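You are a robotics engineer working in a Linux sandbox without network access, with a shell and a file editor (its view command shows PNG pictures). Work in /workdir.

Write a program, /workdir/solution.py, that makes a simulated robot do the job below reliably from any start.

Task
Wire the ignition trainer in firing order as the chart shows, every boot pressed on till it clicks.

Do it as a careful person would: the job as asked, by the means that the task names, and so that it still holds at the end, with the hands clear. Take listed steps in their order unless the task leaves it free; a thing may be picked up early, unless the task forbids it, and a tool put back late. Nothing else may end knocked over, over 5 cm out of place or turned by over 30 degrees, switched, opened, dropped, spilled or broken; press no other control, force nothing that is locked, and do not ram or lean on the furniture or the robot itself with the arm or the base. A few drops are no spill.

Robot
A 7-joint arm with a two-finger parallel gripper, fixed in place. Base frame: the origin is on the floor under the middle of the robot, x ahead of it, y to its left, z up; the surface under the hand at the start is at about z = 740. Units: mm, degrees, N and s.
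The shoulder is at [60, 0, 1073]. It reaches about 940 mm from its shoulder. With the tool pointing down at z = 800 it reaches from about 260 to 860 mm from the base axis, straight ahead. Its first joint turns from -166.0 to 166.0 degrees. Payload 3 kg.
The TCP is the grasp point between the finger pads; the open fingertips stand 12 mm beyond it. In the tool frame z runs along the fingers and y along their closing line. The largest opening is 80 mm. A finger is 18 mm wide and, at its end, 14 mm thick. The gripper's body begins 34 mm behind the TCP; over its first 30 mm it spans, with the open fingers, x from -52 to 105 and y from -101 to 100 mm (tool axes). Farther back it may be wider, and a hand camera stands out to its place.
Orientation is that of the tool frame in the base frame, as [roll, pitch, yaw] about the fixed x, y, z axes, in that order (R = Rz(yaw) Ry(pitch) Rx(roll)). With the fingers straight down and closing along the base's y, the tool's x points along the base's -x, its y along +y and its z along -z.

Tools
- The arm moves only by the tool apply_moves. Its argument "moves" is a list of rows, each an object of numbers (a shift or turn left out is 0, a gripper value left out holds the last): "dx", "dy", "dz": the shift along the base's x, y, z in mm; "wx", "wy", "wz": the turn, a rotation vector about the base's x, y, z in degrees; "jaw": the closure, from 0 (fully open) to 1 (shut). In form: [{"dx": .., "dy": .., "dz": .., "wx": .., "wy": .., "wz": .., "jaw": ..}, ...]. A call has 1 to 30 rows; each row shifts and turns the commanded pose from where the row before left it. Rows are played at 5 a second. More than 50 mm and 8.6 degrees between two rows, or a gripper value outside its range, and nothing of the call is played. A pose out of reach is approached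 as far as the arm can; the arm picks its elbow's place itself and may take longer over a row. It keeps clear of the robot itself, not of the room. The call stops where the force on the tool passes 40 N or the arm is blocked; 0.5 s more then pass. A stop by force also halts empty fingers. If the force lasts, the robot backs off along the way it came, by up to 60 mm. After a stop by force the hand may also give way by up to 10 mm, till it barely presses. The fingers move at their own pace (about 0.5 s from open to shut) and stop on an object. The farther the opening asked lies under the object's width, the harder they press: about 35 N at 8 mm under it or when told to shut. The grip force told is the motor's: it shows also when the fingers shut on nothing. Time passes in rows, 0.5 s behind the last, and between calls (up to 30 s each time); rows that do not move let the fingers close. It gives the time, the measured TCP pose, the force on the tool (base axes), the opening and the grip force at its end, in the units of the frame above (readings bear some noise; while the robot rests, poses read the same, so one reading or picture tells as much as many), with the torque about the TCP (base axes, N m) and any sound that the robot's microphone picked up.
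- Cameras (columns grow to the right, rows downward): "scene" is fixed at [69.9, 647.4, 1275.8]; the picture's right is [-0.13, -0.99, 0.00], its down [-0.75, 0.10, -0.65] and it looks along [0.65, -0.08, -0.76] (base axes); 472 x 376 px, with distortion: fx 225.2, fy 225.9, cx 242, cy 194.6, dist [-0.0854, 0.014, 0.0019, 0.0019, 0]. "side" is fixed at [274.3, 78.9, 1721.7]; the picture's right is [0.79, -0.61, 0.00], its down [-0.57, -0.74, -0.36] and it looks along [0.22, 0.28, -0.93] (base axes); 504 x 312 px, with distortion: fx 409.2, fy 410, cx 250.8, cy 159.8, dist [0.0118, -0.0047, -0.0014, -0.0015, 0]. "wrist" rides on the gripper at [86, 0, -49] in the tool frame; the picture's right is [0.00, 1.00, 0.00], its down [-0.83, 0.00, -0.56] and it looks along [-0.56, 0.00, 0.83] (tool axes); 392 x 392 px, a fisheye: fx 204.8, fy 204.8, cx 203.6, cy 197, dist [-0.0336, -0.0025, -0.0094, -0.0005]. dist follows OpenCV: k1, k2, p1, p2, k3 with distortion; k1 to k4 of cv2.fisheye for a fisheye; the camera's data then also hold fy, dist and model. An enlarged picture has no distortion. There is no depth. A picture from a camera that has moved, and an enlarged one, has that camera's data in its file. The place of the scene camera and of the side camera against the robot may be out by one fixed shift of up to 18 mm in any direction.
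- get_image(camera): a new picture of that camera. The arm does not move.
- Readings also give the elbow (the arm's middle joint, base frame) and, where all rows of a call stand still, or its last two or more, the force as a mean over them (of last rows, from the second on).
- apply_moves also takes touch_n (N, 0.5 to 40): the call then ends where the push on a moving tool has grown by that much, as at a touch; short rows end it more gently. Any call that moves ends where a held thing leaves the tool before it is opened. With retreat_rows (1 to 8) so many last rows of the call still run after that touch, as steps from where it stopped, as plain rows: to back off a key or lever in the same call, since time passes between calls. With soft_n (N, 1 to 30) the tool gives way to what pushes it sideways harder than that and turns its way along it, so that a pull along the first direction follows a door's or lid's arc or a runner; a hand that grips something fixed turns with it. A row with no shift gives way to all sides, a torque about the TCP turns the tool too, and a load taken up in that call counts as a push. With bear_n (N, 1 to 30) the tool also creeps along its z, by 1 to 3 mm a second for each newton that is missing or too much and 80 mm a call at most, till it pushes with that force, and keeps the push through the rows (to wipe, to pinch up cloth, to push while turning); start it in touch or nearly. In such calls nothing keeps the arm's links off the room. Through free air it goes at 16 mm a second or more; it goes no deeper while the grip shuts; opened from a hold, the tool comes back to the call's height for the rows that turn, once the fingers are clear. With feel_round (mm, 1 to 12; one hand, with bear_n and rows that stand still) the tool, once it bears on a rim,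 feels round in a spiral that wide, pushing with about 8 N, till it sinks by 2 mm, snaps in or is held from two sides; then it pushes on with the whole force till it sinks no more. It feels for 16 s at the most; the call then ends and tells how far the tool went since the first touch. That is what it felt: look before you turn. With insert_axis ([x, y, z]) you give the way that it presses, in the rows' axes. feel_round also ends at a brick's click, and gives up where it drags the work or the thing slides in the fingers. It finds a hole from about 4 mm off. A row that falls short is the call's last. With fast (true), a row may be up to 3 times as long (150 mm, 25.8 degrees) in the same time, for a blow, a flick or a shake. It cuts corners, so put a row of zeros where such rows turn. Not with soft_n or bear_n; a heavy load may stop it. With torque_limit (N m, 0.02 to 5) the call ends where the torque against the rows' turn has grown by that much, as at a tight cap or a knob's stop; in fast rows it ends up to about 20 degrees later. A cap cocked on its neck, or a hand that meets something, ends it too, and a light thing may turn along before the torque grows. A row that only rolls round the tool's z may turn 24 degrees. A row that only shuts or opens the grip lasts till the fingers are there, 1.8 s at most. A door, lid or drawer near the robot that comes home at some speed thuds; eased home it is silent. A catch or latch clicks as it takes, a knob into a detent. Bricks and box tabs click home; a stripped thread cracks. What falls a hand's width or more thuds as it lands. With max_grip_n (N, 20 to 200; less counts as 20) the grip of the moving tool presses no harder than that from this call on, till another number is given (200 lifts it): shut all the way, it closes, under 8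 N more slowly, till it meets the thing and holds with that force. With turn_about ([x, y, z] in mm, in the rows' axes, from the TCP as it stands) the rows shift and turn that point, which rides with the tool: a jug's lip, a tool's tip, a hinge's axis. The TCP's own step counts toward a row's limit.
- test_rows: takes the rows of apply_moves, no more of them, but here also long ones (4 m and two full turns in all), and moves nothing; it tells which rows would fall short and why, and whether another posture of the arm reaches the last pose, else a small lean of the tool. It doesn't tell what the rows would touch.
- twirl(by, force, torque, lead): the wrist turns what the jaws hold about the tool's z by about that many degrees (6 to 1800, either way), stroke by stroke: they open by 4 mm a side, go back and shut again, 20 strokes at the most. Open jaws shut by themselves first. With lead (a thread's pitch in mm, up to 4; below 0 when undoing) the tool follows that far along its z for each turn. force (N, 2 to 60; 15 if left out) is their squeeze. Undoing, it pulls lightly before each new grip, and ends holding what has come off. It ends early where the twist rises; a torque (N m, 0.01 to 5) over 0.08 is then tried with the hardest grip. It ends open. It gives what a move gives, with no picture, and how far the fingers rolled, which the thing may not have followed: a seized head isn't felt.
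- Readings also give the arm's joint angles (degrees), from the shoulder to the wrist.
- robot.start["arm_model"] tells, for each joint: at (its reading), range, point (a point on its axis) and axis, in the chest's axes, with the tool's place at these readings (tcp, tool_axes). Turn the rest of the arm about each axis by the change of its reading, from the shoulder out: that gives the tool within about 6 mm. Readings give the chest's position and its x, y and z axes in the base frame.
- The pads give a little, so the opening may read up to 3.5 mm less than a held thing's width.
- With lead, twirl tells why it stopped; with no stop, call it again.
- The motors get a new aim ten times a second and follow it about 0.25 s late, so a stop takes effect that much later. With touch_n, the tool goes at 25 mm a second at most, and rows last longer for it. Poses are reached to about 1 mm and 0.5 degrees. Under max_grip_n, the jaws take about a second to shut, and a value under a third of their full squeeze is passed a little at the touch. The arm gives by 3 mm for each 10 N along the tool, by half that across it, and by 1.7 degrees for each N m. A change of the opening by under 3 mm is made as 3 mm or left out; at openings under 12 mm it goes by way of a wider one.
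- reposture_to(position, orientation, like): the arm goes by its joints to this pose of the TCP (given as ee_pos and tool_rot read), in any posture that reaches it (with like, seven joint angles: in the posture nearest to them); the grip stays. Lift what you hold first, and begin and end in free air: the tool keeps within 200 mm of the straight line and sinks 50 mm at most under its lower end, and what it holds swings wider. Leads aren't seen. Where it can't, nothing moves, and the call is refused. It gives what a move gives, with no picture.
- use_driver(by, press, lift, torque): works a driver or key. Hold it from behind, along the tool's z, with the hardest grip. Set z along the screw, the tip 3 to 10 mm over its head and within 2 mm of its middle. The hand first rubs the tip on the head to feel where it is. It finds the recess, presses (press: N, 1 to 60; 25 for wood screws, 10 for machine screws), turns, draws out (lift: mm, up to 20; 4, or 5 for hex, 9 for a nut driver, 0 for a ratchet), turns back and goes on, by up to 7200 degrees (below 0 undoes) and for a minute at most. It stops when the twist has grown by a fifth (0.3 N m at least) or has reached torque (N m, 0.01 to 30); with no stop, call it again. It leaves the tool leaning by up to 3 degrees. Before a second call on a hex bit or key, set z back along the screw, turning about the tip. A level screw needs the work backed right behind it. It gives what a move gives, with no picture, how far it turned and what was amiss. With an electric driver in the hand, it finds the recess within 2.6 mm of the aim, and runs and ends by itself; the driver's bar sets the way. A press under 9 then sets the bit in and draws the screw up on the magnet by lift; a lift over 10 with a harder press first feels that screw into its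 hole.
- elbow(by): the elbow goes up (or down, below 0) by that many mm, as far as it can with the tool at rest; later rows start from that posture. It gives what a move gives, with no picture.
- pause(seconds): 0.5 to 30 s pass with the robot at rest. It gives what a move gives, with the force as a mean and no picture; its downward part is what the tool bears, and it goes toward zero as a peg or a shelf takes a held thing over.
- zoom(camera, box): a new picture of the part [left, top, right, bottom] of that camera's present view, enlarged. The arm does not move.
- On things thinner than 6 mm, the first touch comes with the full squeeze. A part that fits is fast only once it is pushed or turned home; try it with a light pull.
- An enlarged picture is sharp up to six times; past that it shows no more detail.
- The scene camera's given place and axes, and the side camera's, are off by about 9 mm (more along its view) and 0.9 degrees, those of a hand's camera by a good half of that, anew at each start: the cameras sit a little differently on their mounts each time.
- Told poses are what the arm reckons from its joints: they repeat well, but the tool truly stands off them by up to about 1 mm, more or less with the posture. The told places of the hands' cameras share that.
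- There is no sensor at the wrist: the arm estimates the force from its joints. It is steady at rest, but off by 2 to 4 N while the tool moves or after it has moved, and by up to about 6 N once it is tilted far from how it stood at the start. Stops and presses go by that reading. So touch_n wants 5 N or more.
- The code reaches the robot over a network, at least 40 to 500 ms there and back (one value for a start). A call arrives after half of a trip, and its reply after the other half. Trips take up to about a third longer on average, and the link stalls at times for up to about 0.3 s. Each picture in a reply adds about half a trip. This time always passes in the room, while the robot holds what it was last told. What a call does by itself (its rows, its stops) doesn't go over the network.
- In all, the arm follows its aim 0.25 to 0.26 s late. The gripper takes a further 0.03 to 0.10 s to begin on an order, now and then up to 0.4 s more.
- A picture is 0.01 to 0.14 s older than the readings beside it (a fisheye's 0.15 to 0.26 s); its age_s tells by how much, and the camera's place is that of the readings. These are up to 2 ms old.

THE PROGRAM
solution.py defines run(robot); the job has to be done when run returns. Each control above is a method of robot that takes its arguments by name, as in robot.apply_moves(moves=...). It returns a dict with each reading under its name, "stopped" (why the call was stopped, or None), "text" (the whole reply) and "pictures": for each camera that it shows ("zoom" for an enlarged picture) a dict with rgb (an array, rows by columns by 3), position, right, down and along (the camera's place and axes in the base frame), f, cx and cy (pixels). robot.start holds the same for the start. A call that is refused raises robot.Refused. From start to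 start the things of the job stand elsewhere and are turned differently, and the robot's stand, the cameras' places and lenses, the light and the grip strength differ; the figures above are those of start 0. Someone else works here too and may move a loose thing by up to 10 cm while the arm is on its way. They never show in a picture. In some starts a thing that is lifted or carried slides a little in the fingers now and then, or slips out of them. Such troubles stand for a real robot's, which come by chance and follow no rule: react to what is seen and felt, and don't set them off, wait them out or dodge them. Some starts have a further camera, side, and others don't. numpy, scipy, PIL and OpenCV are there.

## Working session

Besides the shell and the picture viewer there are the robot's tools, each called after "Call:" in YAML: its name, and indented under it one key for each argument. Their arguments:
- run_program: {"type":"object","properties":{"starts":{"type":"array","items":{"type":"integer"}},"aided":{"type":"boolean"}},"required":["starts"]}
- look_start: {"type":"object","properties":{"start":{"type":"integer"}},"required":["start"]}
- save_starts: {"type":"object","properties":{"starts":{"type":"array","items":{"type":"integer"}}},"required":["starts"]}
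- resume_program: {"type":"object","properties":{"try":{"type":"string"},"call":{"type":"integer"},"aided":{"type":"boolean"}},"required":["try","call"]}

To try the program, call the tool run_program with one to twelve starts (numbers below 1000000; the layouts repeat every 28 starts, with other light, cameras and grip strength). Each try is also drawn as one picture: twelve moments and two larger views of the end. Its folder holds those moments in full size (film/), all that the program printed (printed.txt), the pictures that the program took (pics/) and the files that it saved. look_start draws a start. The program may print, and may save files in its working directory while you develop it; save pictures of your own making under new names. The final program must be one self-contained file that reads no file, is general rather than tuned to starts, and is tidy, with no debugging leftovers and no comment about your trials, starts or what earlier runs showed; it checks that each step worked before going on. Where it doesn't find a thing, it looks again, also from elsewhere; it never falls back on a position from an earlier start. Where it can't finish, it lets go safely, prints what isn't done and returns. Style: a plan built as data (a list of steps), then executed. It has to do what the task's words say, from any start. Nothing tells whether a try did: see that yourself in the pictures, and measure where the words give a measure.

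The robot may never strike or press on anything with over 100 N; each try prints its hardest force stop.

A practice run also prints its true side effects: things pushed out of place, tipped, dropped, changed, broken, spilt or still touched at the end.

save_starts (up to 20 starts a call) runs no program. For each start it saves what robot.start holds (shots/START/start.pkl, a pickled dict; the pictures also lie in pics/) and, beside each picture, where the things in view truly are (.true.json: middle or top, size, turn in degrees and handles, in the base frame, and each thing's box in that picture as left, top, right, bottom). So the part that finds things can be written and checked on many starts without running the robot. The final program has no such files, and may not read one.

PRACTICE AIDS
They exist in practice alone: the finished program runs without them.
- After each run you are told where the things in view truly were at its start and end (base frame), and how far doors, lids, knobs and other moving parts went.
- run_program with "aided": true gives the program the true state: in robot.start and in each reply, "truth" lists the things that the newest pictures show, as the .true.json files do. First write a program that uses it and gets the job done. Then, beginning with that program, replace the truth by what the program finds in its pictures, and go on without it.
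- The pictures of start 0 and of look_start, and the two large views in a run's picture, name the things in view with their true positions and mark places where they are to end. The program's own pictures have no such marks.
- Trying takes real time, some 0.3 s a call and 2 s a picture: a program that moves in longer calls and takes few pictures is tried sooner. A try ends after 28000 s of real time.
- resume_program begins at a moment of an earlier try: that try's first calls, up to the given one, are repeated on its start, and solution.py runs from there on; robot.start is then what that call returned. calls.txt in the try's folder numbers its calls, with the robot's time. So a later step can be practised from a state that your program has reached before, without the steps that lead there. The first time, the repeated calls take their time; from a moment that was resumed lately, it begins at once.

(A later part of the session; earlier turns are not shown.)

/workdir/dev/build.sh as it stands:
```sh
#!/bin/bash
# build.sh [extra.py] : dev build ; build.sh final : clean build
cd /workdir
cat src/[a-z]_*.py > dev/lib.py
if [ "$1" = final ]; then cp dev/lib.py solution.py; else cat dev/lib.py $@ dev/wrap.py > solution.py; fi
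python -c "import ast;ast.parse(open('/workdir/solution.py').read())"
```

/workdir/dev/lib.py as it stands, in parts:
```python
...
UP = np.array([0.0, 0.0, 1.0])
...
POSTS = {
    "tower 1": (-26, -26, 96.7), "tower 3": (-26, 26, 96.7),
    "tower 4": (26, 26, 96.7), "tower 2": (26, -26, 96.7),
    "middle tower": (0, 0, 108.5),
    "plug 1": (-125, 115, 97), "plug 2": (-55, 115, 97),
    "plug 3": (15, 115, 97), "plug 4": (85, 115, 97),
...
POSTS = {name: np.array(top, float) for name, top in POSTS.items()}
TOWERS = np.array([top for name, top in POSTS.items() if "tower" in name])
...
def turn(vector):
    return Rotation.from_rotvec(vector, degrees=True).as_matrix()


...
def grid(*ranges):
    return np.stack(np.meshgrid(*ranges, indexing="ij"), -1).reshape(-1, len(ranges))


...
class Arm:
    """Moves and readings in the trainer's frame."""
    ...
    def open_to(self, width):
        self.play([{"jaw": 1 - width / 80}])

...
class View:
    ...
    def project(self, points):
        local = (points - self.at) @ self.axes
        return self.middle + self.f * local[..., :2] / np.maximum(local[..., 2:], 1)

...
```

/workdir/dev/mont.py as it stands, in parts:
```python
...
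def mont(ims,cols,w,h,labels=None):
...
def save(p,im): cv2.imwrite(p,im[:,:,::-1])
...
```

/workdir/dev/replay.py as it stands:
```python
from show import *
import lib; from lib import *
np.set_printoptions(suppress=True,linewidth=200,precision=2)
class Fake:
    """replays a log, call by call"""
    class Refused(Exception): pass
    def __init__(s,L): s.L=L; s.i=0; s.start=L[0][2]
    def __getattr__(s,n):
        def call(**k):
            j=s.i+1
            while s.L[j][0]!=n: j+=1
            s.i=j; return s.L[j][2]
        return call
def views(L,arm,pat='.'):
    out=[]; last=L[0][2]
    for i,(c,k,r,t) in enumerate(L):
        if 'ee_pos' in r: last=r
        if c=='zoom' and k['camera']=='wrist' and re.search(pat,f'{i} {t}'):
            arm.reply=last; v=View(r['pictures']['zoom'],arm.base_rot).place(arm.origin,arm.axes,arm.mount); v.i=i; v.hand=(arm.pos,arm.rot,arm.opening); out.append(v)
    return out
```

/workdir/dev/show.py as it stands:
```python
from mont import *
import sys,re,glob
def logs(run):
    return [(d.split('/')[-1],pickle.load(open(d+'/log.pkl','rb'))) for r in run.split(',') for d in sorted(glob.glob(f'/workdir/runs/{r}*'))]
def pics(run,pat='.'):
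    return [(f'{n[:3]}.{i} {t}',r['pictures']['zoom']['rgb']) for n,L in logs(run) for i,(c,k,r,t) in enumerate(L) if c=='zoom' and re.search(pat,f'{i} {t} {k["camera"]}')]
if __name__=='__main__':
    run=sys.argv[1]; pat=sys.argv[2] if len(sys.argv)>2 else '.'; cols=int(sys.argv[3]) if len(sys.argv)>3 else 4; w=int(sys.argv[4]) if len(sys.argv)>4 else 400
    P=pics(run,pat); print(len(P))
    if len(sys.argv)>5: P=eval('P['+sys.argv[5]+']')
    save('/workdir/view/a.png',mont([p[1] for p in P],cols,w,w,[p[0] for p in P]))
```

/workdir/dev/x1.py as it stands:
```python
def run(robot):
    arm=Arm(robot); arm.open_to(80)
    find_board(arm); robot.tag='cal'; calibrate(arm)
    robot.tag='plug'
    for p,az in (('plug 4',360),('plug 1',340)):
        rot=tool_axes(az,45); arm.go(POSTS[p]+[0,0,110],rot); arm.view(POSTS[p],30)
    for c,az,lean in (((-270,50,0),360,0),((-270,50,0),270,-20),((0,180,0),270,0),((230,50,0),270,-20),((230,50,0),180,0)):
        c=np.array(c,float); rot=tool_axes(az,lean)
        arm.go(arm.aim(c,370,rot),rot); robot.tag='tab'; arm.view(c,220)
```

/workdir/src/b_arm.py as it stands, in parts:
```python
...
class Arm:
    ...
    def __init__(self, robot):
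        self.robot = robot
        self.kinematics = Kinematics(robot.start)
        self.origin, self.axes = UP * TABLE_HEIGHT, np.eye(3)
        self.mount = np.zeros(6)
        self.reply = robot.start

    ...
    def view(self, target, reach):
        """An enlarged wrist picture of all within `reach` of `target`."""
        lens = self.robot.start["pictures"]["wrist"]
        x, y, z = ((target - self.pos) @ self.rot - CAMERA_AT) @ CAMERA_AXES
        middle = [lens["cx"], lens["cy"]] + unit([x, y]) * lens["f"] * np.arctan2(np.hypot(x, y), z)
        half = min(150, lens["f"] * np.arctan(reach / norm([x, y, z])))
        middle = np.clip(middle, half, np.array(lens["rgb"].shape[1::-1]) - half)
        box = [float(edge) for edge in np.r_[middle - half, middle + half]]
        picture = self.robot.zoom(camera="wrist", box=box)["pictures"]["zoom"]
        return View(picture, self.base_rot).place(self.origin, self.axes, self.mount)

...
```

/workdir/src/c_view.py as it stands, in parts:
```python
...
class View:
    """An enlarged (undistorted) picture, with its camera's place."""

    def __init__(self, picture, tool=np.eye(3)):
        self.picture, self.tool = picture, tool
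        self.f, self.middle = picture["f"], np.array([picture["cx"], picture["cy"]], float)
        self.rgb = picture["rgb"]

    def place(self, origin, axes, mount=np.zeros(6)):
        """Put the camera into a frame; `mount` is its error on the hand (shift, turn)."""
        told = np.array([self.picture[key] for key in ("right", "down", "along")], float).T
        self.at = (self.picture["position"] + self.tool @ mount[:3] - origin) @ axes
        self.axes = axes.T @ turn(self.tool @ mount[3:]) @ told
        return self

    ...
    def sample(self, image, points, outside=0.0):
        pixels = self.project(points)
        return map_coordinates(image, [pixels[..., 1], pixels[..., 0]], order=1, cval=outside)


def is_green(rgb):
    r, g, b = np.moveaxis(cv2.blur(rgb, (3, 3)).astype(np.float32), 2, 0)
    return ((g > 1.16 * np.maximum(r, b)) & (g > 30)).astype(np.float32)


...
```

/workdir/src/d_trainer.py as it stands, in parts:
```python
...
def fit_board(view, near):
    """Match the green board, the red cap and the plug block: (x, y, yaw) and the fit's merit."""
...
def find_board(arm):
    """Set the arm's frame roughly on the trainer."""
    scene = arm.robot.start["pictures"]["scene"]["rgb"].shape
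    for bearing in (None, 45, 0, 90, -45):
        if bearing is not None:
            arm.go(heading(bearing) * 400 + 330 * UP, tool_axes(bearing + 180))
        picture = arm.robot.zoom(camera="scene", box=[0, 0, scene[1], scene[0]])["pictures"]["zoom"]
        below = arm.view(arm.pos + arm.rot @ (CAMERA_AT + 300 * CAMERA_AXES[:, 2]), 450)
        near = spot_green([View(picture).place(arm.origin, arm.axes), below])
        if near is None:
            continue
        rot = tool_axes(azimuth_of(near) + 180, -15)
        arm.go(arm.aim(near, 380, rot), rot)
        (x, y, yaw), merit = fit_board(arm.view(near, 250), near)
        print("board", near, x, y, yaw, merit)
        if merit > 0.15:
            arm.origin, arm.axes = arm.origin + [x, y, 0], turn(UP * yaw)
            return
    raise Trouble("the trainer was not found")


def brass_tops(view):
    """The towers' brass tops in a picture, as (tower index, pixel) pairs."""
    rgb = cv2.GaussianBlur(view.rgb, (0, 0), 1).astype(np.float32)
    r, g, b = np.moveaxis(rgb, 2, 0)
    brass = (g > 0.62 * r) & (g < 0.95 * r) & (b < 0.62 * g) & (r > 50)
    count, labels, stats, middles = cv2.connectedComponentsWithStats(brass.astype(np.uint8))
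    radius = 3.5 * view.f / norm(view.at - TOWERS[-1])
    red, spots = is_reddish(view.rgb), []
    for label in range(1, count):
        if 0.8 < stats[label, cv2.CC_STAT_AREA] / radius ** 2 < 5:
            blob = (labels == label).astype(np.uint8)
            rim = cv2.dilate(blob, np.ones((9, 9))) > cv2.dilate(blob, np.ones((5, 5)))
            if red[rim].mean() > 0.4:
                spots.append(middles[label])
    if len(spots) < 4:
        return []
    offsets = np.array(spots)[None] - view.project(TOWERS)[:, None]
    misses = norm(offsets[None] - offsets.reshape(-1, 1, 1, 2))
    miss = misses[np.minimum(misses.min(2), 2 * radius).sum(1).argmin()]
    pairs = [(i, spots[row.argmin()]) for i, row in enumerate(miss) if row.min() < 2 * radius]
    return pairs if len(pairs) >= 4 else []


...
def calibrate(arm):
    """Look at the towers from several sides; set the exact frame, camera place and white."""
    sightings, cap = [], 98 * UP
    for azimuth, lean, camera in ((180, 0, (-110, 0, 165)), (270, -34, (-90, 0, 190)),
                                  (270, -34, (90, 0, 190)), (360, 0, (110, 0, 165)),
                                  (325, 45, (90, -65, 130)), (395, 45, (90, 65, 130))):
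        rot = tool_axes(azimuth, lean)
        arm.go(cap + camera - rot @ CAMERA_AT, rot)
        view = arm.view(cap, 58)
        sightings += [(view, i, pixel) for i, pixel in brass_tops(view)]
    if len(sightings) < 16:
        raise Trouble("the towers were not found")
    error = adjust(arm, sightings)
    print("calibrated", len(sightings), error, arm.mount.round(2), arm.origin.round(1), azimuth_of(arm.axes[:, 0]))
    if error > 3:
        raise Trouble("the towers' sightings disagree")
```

Call:
run_program:
  starts: [15,16,20,12]

```text
start 15: the program ran to its end; ended at 47 s after 31 calls; force stops 0; side effects: none; picture: runs/014_start15/film.png
truly, at the start (base frame, mm): plug lead middle [172.0, 421.0, 745.0]; long boot middle [259.0, 342.0, 749.0], turned 71.0 degrees; short boot middle [281.0, 423.0, 751.0], turned -146.0 degrees; plug lead middle [751.0, 38.0, 745.0]; long boot middle [634.0, 27.0, 749.0], turned -129.0 degrees; short boot middle [665.0, 106.0, 751.0], turned 81.0 degrees; plug lead middle [318.0, 610.0, 745.0]; long boot middle [385.0, 514.0, 749.0], turned 58.0 degrees; short boot middle [425.0, 588.0, 751.0], turned -159.0 degrees; plug lead middle [850.0, 101.0, 745.0]; long boot middle [745.0, 151.0, 749.0], turned -160.0 degrees; short boot middle [812.0, 203.0, 751.0], turned 50.0 degrees; coil lead middle [383.0, 265.0, 803.0]; short boot middle [446.0, 133.0, 751.0], turned 42.0 degrees
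truly, at the end (base frame, mm): plug lead middle [172.0, 421.0, 745.0]; long boot middle [259.0, 342.0, 749.0], turned 71.0 degrees; short boot middle [281.0, 423.0, 751.0], turned -146.0 degrees; plug lead middle [751.0, 38.0, 745.0]; long boot middle [634.0, 27.0, 749.0], turned -129.0 degrees; short boot middle [665.0, 106.0, 751.0], turned 81.0 degrees; plug lead middle [318.0, 610.0, 745.0]; long boot middle [385.0, 514.0, 749.0], turned 58.0 degrees; short boot middle [425.0, 588.0, 751.0], turned -159.0 degrees; plug lead middle [850.0, 101.0, 745.0]; long boot middle [745.0, 151.0, 749.0], turned -160.0 degrees; short boot middle [812.0, 203.0, 751.0], turned 50.0 degrees; coil lead middle [383.0, 265.0, 803.0]; short boot middle [446.0, 133.0, 751.0], turned 42.0 degrees; chart middle [765.0, 498.0, 873.0], turned -43.0 degrees
board [450. 320.   6.] 500.87976261258365 263.29114610355276 314.34207437534315 0.3794456090674632
calibrated 18 0.6374287608283978 [-3.46  5.38  5.85  0.47  0.28 -0.18] [500.7 260.8 741.2] -44.8791251078579
cpu 1 calls 32

start 16: the program ran to its end; ended at 59 s after 31 calls; force stops 0; side effects: none; picture: runs/014_start16/film.png
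truly, at the start (base frame, mm): plug lead middle [220.0, 641.0, 745.0]; long boot middle [164.0, 538.0, 749.0], turned 175.0 degrees; short boot middle [273.0, 536.0, 751.0], turned -180.0 degrees; plug lead middle [623.0, 155.0, 745.0]; long boot middle [515.0, 200.0, 749.0], turned -157.0 degrees; short boot middle [580.0, 255.0, 751.0], turned 53.0 degrees; plug lead middle [237.0, 679.0, 748.0]; long boot middle [337.0, 640.0, 750.0], turned 64.0 degrees; short boot middle [338.0, 668.0, 751.0], turned 64.0 degrees; plug lead middle [761.0, 263.0, 745.0]; long boot middle [664.0, 329.0, 749.0], turned -168.0 degrees; short boot middle [738.0, 370.0, 751.0], turned 42.0 degrees; coil lead middle [268.0, 391.0, 805.0]; short boot middle [340.0, 282.0, 751.0], turned 48.0 degrees
truly, at the end (base frame, mm): plug lead middle [220.0, 641.0, 745.0]; long boot middle [164.0, 538.0, 749.0], turned 175.0 degrees; short boot middle [273.0, 536.0, 751.0], turned -180.0 degrees; plug lead middle [623.0, 155.0, 745.0]; long boot middle [515.0, 200.0, 749.0], turned -157.0 degrees; short boot middle [580.0, 255.0, 751.0], turned 53.0 degrees; plug lead middle [237.0, 679.0, 748.0]; long boot middle [337.0, 640.0, 750.0], turned 64.0 degrees; short boot middle [338.0, 668.0, 751.0], turned 64.0 degrees; plug lead middle [761.0, 263.0, 745.0]; long boot middle [664.0, 329.0, 749.0], turned -168.0 degrees; short boot middle [738.0, 370.0, 751.0], turned 42.0 degrees; coil lead middle [268.0, 391.0, 805.0]; short boot middle [340.0, 282.0, 751.0], turned 48.0 degrees; chart middle [550.0, 645.0, 873.0], turned -45.0 degrees
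board [340. 450.   6.] 392.14250717410937 366.71094297547825 315.1432474519702 0.3766597593321758
calibrated 27 0.5257386246703489 [-6.77  0.01  2.31 -0.26  0.43  0.09] [394.4 366.2 741.3] -45.09554893039329
cpu 1 calls 32

start 20: the program ran to its end; ended at 45 s after 31 calls; force stops 0; side effects: none; picture: runs/014_start20/film.png
truly, at the start (base frame, mm): plug lead middle [136.0, 460.0, 745.0]; long boot middle [148.0, 343.0, 749.0], turned 29.0 degrees; short boot middle [219.0, 388.0, 751.0], turned 172.0 degrees; plug lead middle [587.0, -47.0, 745.0]; long boot middle [482.0, 5.0, 749.0], turned -161.0 degrees; short boot middle [550.0, 55.0, 751.0], turned 49.0 degrees; plug lead middle [265.0, 618.0, 745.0]; long boot middle [288.0, 503.0, 749.0], turned 35.0 degrees; short boot middle [354.0, 555.0, 751.0], turned 178.0 degrees; plug lead middle [716.0, 106.0, 745.0]; long boot middle [601.0, 84.0, 749.0], turned -123.0 degrees; short boot middle [624.0, 165.0, 751.0], turned 87.0 degrees; coil lead middle [326.0, 260.0, 802.0]; short boot middle [403.0, 129.0, 751.0], turned 46.0 degrees
truly, at the end (base frame, mm): plug lead middle [136.0, 460.0, 745.0]; long boot middle [148.0, 343.0, 749.0], turned 29.0 degrees; short boot middle [219.0, 388.0, 751.0], turned 172.0 degrees; plug lead middle [587.0, -47.0, 745.0]; long boot middle [482.0, 5.0, 749.0], turned -161.0 degrees; short boot middle [550.0, 55.0, 751.0], turned 49.0 degrees; plug lead middle [265.0, 618.0, 745.0]; long boot middle [288.0, 503.0, 749.0], turned 35.0 degrees; short boot middle [354.0, 555.0, 751.0], turned 178.0 degrees; plug lead middle [716.0, 106.0, 745.0]; long boot middle [601.0, 84.0, 749.0], turned -123.0 degrees; short boot middle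 [624.0, 165.0, 751.0], turned 87.0 degrees; coil lead middle [326.0, 260.0, 802.0]; short boot middle [403.0, 129.0, 751.0], turned 46.0 degrees; chart middle [660.0, 558.0, 873.0], turned -66.0 degrees
board [390. 340.   6.] 436.7150683861495 254.620773490557 316.5522212904644 0.4044411957363115
calibrated 28 0.9460860327240573 [ 0.51  0.29  2.2  -1.34 -0.37  0.18] [430.9 260.3 741.4] -44.83457068469776
cpu 1 calls 32

start 12: the program ran to its end; ended at 42 s after 31 calls; force stops 0; side effects: none; picture: runs/014_start12/film.png
truly, at the start (base frame, mm): plug lead middle [222.0, 525.0, 745.0]; long boot middle [268.0, 417.0, 749.0], turned 47.0 degrees; short boot middle [322.0, 482.0, 751.0], turned -170.0 degrees; plug lead middle [670.0, -23.0, 745.0]; long boot middle [610.0, 77.0, 749.0], turned 167.0 degrees; short boot middle [694.0, 84.0, 751.0], turned 17.0 degrees; plug lead middle [394.0, 654.0, 745.0]; long boot middle [443.0, 547.0, 749.0], turned 48.0 degrees; short boot middle [496.0, 613.0, 751.0], turned -169.0 degrees; plug lead middle [841.0, 186.0, 745.0]; long boot middle [724.0, 201.0, 749.0], turned -141.0 degrees; short boot middle [772.0, 271.0, 751.0], turned 69.0 degrees; coil lead middle [405.0, 318.0, 805.0]; short boot middle [458.0, 194.0, 751.0], turned 38.0 degrees
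truly, at the end (base frame, mm): plug lead middle [222.0, 525.0, 745.0]; long boot middle [268.0, 417.0, 749.0], turned 47.0 degrees; short boot middle [322.0, 482.0, 751.0], turned -170.0 degrees; plug lead middle [670.0, -23.0, 745.0]; long boot middle [610.0, 77.0, 749.0], turned 167.0 degrees; short boot middle [694.0, 84.0, 751.0], turned 17.0 degrees; plug lead middle [394.0, 654.0, 745.0]; long boot middle [443.0, 547.0, 749.0], turned 48.0 degrees; short boot middle [496.0, 613.0, 751.0], turned -169.0 degrees; plug lead middle [841.0, 186.0, 745.0]; long boot middle [724.0, 201.0, 749.0], turned -141.0 degrees; short boot middle [772.0, 271.0, 751.0], turned 69.0 degrees; coil lead middle [405.0, 318.0, 805.0]; short boot middle [458.0, 194.0, 751.0], turned 38.0 degrees; chart middle [844.0, 497.0, 873.0], turned -62.0 degrees
board [500. 330.   6.] 536.1412136291582 300.3889244955875 313.7005000479598 0.39397756644110715
calibrated 28 0.8556020178749576 [ 2.34  0.64  0.28 -0.45  0.31  0.62] [535.3 296.  740.7] -45.23576362065591
cpu 1 calls 32
```

```bash
cd /workdir/dev; cat > t1.py <<'E'
from replay import *
ims=[]
for n,L in logs('014'):
    f=Fake(L); arm=Arm(f); arm.open_to(80); find_board(arm); calibrate(arm)
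    for v in views(L,arm,'cal'):
        S=brass_tops(v); print(v.i,len(S),np.array([v.project(TOWERS[i])-p for i,p in S]).mean(0) if S else None,end='; ')
    print()
    for v in views(L,arm,'cal')[-2:]+views(L,arm,'plug'):
        im=v.rgb.copy()
        for P in POSTS.values():
            cv2.circle(im,tuple((v.project(P)*16).astype(int)),24,(0,255,0),-1,shift=4)
        ims.append(im)
save('/workdir/view/a.png',mont(ims,4,392,392))
E
python t1.py | grep -v board
```

```text
calibrated 28 0.8556020178749576 [ 2.34  0.64  0.28 -0.45  0.31  0.62] [535.3 296.  740.7] -45.23576362065591
7 5 [ 0.16 -0.02]; 9 5 [-0.33 -0.45]; 11 5 [0.84 0.52]; 13 5 [0.17 0.31]; 15 4 [-1.34 -0.64]; 17 4 [0.12 0.28]; 
calibrated 18 0.6374287608283978 [-3.46  5.38  5.85  0.47  0.28 -0.18] [500.7 260.8 741.2] -44.8791251078579
7 4 [ 0.3  -0.37]; 9 5 [-0.64  0.06]; 11 0 None; 13 5 [0.45 0.35]; 15 0 None; 17 4 [-0.04 -0.18]; 
calibrated 27 0.5257386246703489 [-6.77  0.01  2.31 -0.26  0.43  0.09] [394.4 366.2 741.3] -45.09554893039329
7 5 [-0.12 -0.08]; 9 5 [-0.53  0.02]; 11 4 [ 0.56 -0.04]; 13 5 [0.06 0.16]; 15 4 [-0.15  0.29]; 17 4 [ 0.23 -0.53]; 
calibrated 28 0.9460860327240573 [ 0.51  0.29  2.2  -1.34 -0.37  0.18] [430.9 260.3 741.4] -44.83457068469776
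7 5 [ 0.26 -0.28]; 9 5 [-0.54 -0.27]; 11 5 [0.6 0.8]; 13 5 [ 0.51 -0.06]; 15 4 [-0.84 -1.21]; 17 4 [-0.67  1.62]; 
```

View /workdir/view/a.png

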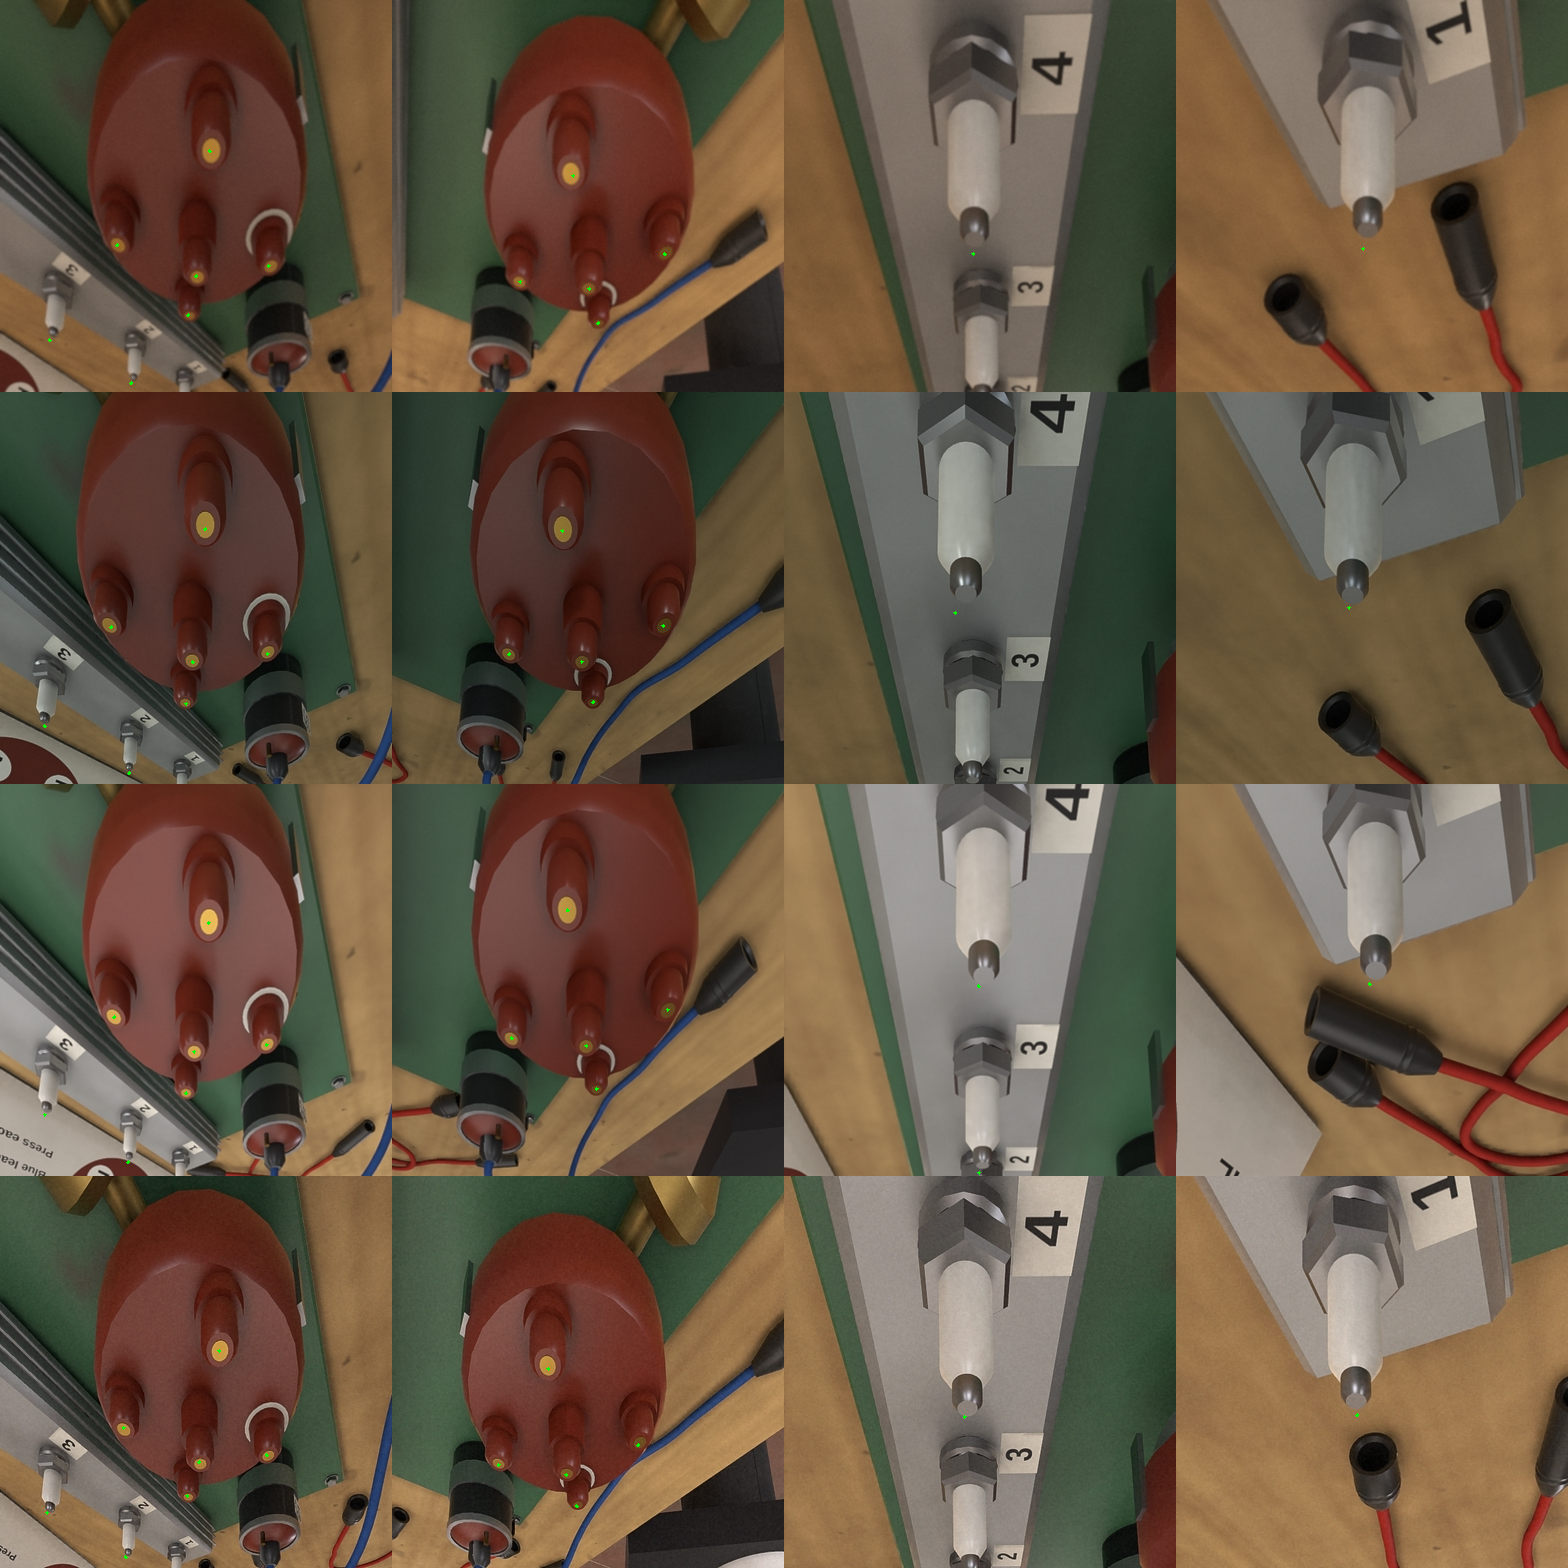

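```bash
cd /workdir/src; python - <<'E'
s=open('c_view.py').read()
s=s.replace('''    def __init__(self, picture, tool=np.eye(3)):''','''    def __init__(self, picture, tool=np.eye(3), gain=1.0):''')
s=s.replace('''self.rgb = picture["rgb"]''','''self.rgb = (picture["rgb"] * gain).astype(np.float32)''')
s=s.replace("cv2.blur(rgb, (3, 3)).astype(np.float32)","cv2.blur(rgb, (3, 3))")
open('c_view.py','w').write(s)
s=open('b_arm.py').read()
s=s.replace("self.mount = np.zeros(6)","self.mount, self.gain = np.zeros(6), np.ones(3)")
s=s.replace("View(picture, self.base_rot)","View(picture, self.base_rot, self.gain)")
s=s.replace('''        lens = self.robot.start["pictures"]["wrist"]
''','''        self.reply = self.robot.pause(seconds=0.5)
        lens = self.robot.start["pictures"]["wrist"]
''')
open('b_arm.py','w').write(s)
s=open('d_trainer.py').read()
s=s.replace('''        (x, y, yaw), merit = fit_board(arm.view(near, 250), near)
''','''        view = arm.view(near, 250)
        (x, y, yaw), merit = fit_board(view, near)
''')
s=s.replace('''turn(UP * yaw)
            return
''','''turn(UP * yaw)
            block = grid([-95, -85, -25, -15, 45, 55], [105, 115, 125], [48.0])
            view.place(arm.origin, arm.axes)
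            arm.gain = 120 / np.median([view.sample(view.rgb[..., i], block, 120) for i in range(3)], 1)
            return
''')
s=s.replace('''"""Set the arm's frame roughly on the trainer."""''','''"""Set the arm's frame roughly on the trainer, and the camera's white on the plug block."""''')
s=s.replace("cv2.GaussianBlur(view.rgb, (0, 0), 1).astype(np.float32)","cv2.GaussianBlur(view.rgb, (0, 0), 1)")
s=s.replace("set the exact frame, camera place and white","set the exact frame and the camera's place")
open('d_trainer.py','w').write(s)
E
cd ../dev; ./build.sh dev/x1.py; python - <<'E'
import re
s=open('replay.py').read()
s=s.replace("            j=s.i+1\n","            j=s.i+1\n            if n=='pause' and s.L[j][0]!=n: return s.L[s.i][2] if 'ee_pos' in s.L[s.i][2] else s.L[s.i-1][2]\n")
s=s.replace("arm.base_rot)","arm.base_rot,arm.gain)")
s+='''def setup(L):
    import io,contextlib
    arm=Arm(Fake(L))
    with contextlib.redirect_stdout(io.StringIO()): find_board(arm); calibrate(arm)
    return arm
def u8(im): return np.clip(im,0,255).astype(np.uint8)
'''
open('replay.py','w').write(s)
E
cat > t1.py <<'E'
from replay import *
ims=[]
for n,L in logs('014'):
    arm=setup(L); print(arm.gain,arm.mount,arm.origin,[len(brass_tops(v)) for v in views(L,arm,'cal')])
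    for v in views(L,arm,'plug')[1:]+views(L,arm,'tab')[:1]+views(L,arm,'tab')[2:3]:
        rgb=cv2.GaussianBlur(v.rgb,(0,0),0.7); mx=rgb.max(2); mn=rgb.min(2)
        ims.append(u8(v.rgb)); ims.append(u8(np.dstack([mx*2,(mx-mn)*6,(mx-mn)*0])))
save('/workdir/view/a.png',mont(ims,6,300,300))
E
python t1.py
```

```text
Traceback (most recent call last):
  File "/workdir/dev/t1.py", line 4, in <module>
    arm=setup(L); print(arm.gain,arm.mount,arm.origin,[len(brass_tops(v)) for v in views(L,arm,'cal')])
  File "/workdir/dev/replay.py", line 25, in setup
    with contextlib.redirect_stdout(io.StringIO()): find_board(arm); calibrate(arm)
                                                    ~~~~~~~~~~^^^^^
  File "/workdir/dev/lib.py", line 336, in find_board
    arm.go(arm.aim(near, 380, rot), rot)
    ~~~~~~^^^^^^^^^^^^^^^^^^^^^^^^^^^^^^
  File "/workdir/dev/lib.py", line 223, in go
    self.follow([(pos, self.rot if rot is None else rot)], step, **options)
    ~~~~~~~~~~~^^^^^^^^^^^^^^^^^^^^^^^^^^^^^^^^^^^^^^^^^^^^^^^^^^^^^^^^^^^^
  File "/workdir/dev/lib.py", line 220, in follow
    raise Trouble("the arm fell short")
lib.Trouble: the arm fell short
```

View /workdir/view/a.png

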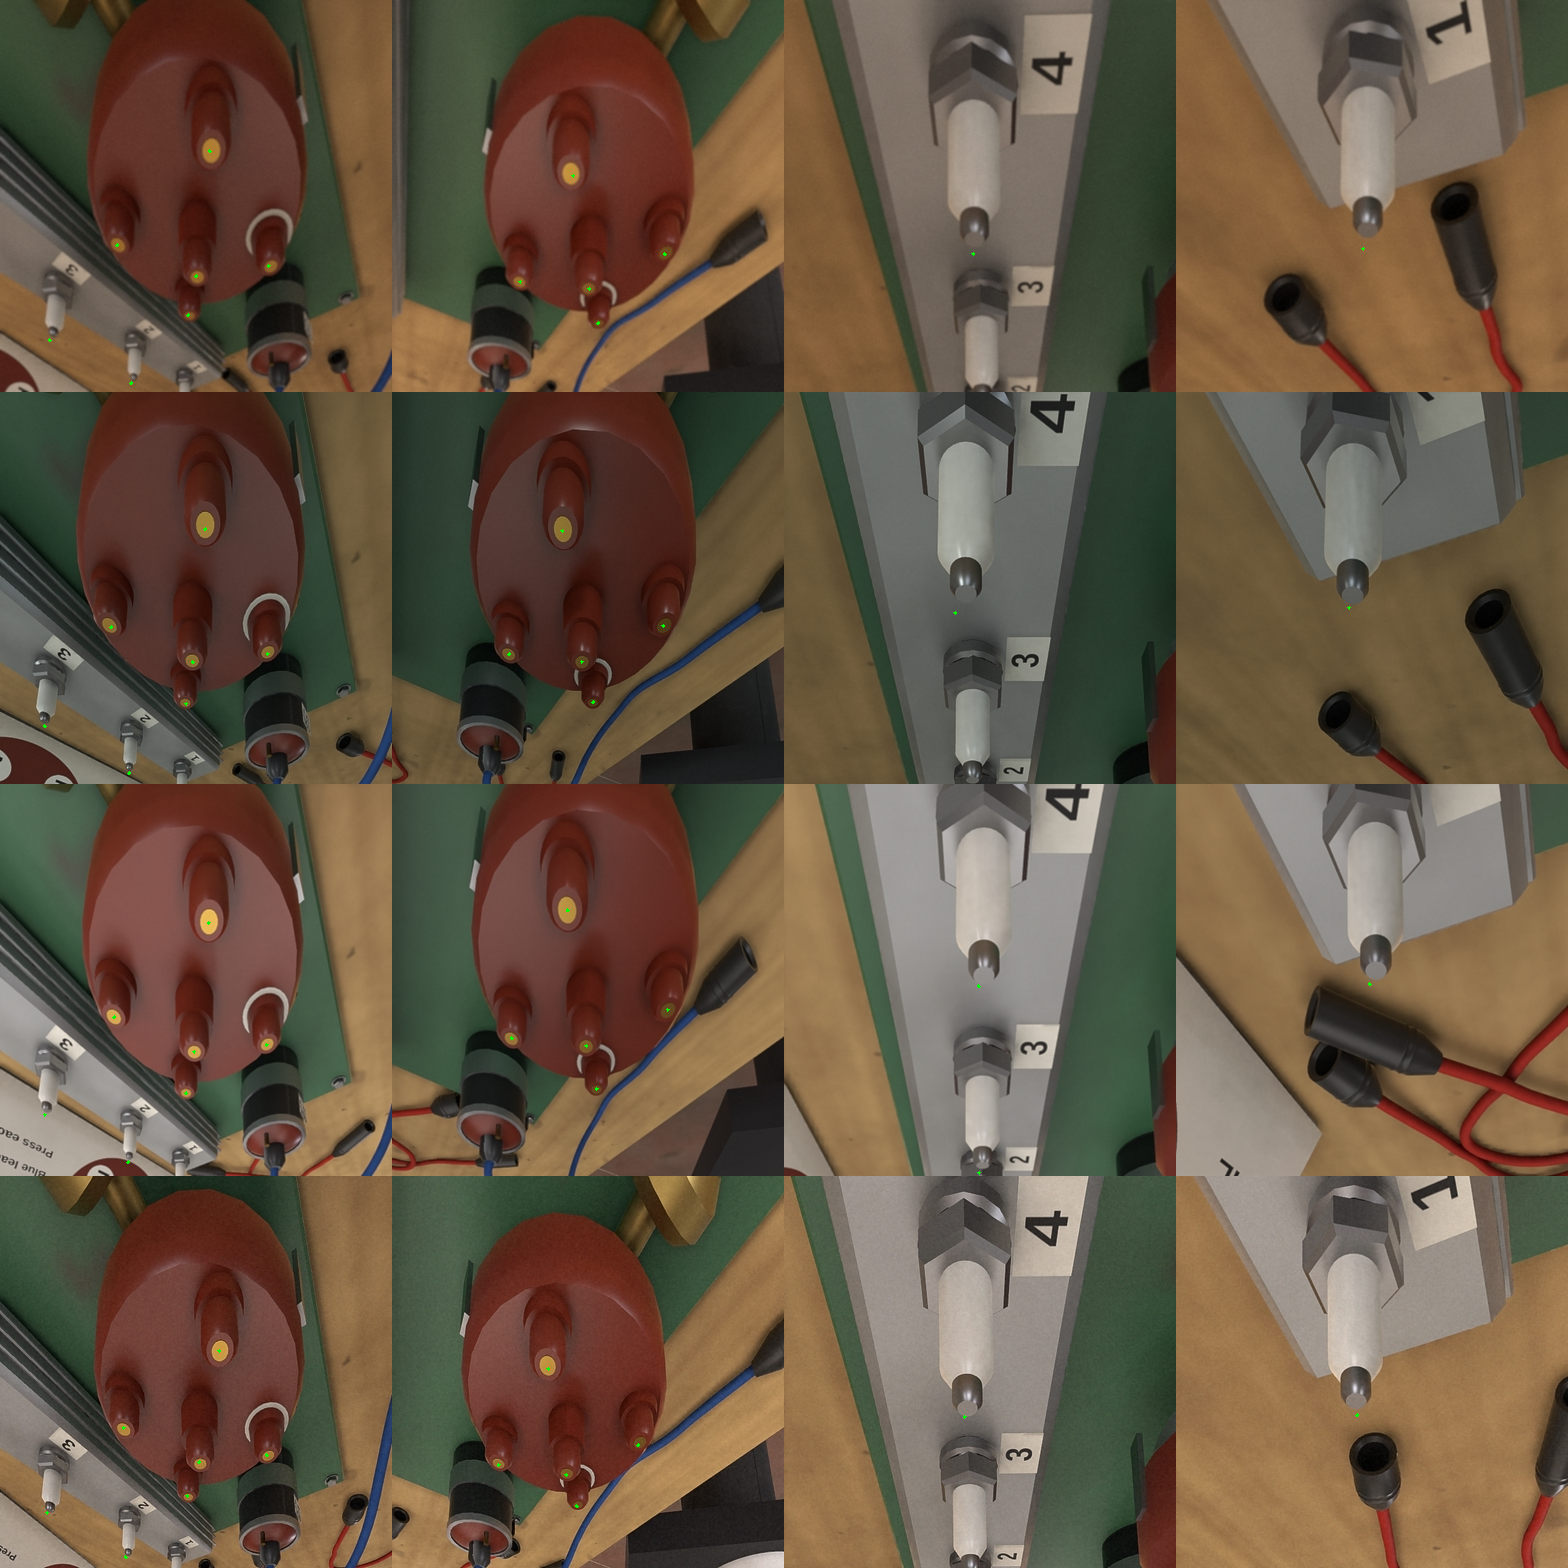

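```bash
cd /workdir/dev; python - <<'E'
s=open('replay.py').read()
a=s.index('    def __getattr__'); b=s.index('def views')
s=s[:a]+'''    def _next(s):
        j=s.i+1
        while s.L[j][0]!='zoom': j+=1
        return j
    def zoom(s,**k): s.i=s._next(); return s.L[s.i][2]
    def pause(s,**k):
        j=s._next()
        while 'ee_pos' not in s.L[j][2]: j-=1
        return s.L[j][2]
Arm.follow=lambda *a,**k:None
'''+s[b:]
open('replay.py','w').write(s)
E
python t1.py
```

```text
[0.95 1.07 1.19] [ 2.54  0.6   0.74 -0.39  0.24  0.5 ] [535.24 296.17 740.43] [4, 5, 0, 5, 4, 4]
[1.16 1.12 1.16] [-3.38  5.55  5.85  0.46  0.22 -0.07] [500.69 260.71 741.39] [5, 5, 4, 5, 4, 4]
[0.78 0.79 0.8 ] [-6.7   0.11  2.52 -0.23  0.36  0.15] [394.29 366.26 741.46] [5, 5, 0, 4, 4, 4]
[0.84 0.89 0.93] [ 0.69  0.28  2.37 -1.33 -0.43  0.17] [430.89 260.36 741.4 ] [5, 5, 4, 5, 4, 4]
```

```bash
cd /workdir/dev; cat > t2.py <<'E'
from replay import *
for n,L in logs('014'):
    arm=setup(L)
    for v in views(L,arm,'cal'):
        rgb=cv2.GaussianBlur(v.rgb,(0,0),1)
        print(v.i,[np.array([v.sample(rgb[...,c],P[None])[0] for c in range(3)]).round().astype(int).tolist() for P in TOWERS])
E
python t2.py | head -13
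```

```text
7 [[139, 109, 48], [165, 132, 59], [181, 150, 73], [164, 136, 67], [173, 142, 67]]
9 [[129, 100, 42], [141, 110, 48], [150, 119, 53], [138, 109, 50], [144, 116, 51]]
11 [[188, 155, 73], [188, 154, 71], [172, 139, 62], [173, 140, 64], [202, 167, 79]]
13 [[145, 116, 53], [151, 121, 54], [176, 143, 65], [157, 129, 59], [167, 136, 62]]
15 [[139, 109, 50], [128, 98, 48], [144, 111, 49], [167, 134, 60], [146, 114, 51]]
17 [[104, 79, 36], [146, 116, 56], [183, 152, 71], [105, 82, 35], [123, 97, 44]]
7 [[141, 109, 49], [170, 133, 61], [185, 148, 70], [163, 129, 61], [175, 139, 66]]
9 [[147, 113, 51], [166, 130, 59], [175, 139, 64], [159, 124, 57], [167, 132, 60]]
11 [[183, 144, 66], [189, 151, 69], [179, 141, 64], [178, 140, 63], [202, 162, 75]]
13 [[153, 118, 54], [160, 125, 57], [185, 147, 67], [163, 128, 58], [174, 137, 63]]
15 [[155, 119, 55], [145, 110, 52], [160, 123, 57], [182, 143, 66], [162, 126, 58]]
17 [[89, 67, 28], [130, 99, 45], [162, 128, 57], [89, 68, 27], [107, 81, 34]]
7 [[133, 107, 49], [153, 123, 58], [160, 128, 63], [148, 119, 57], [156, 125, 60]]
```

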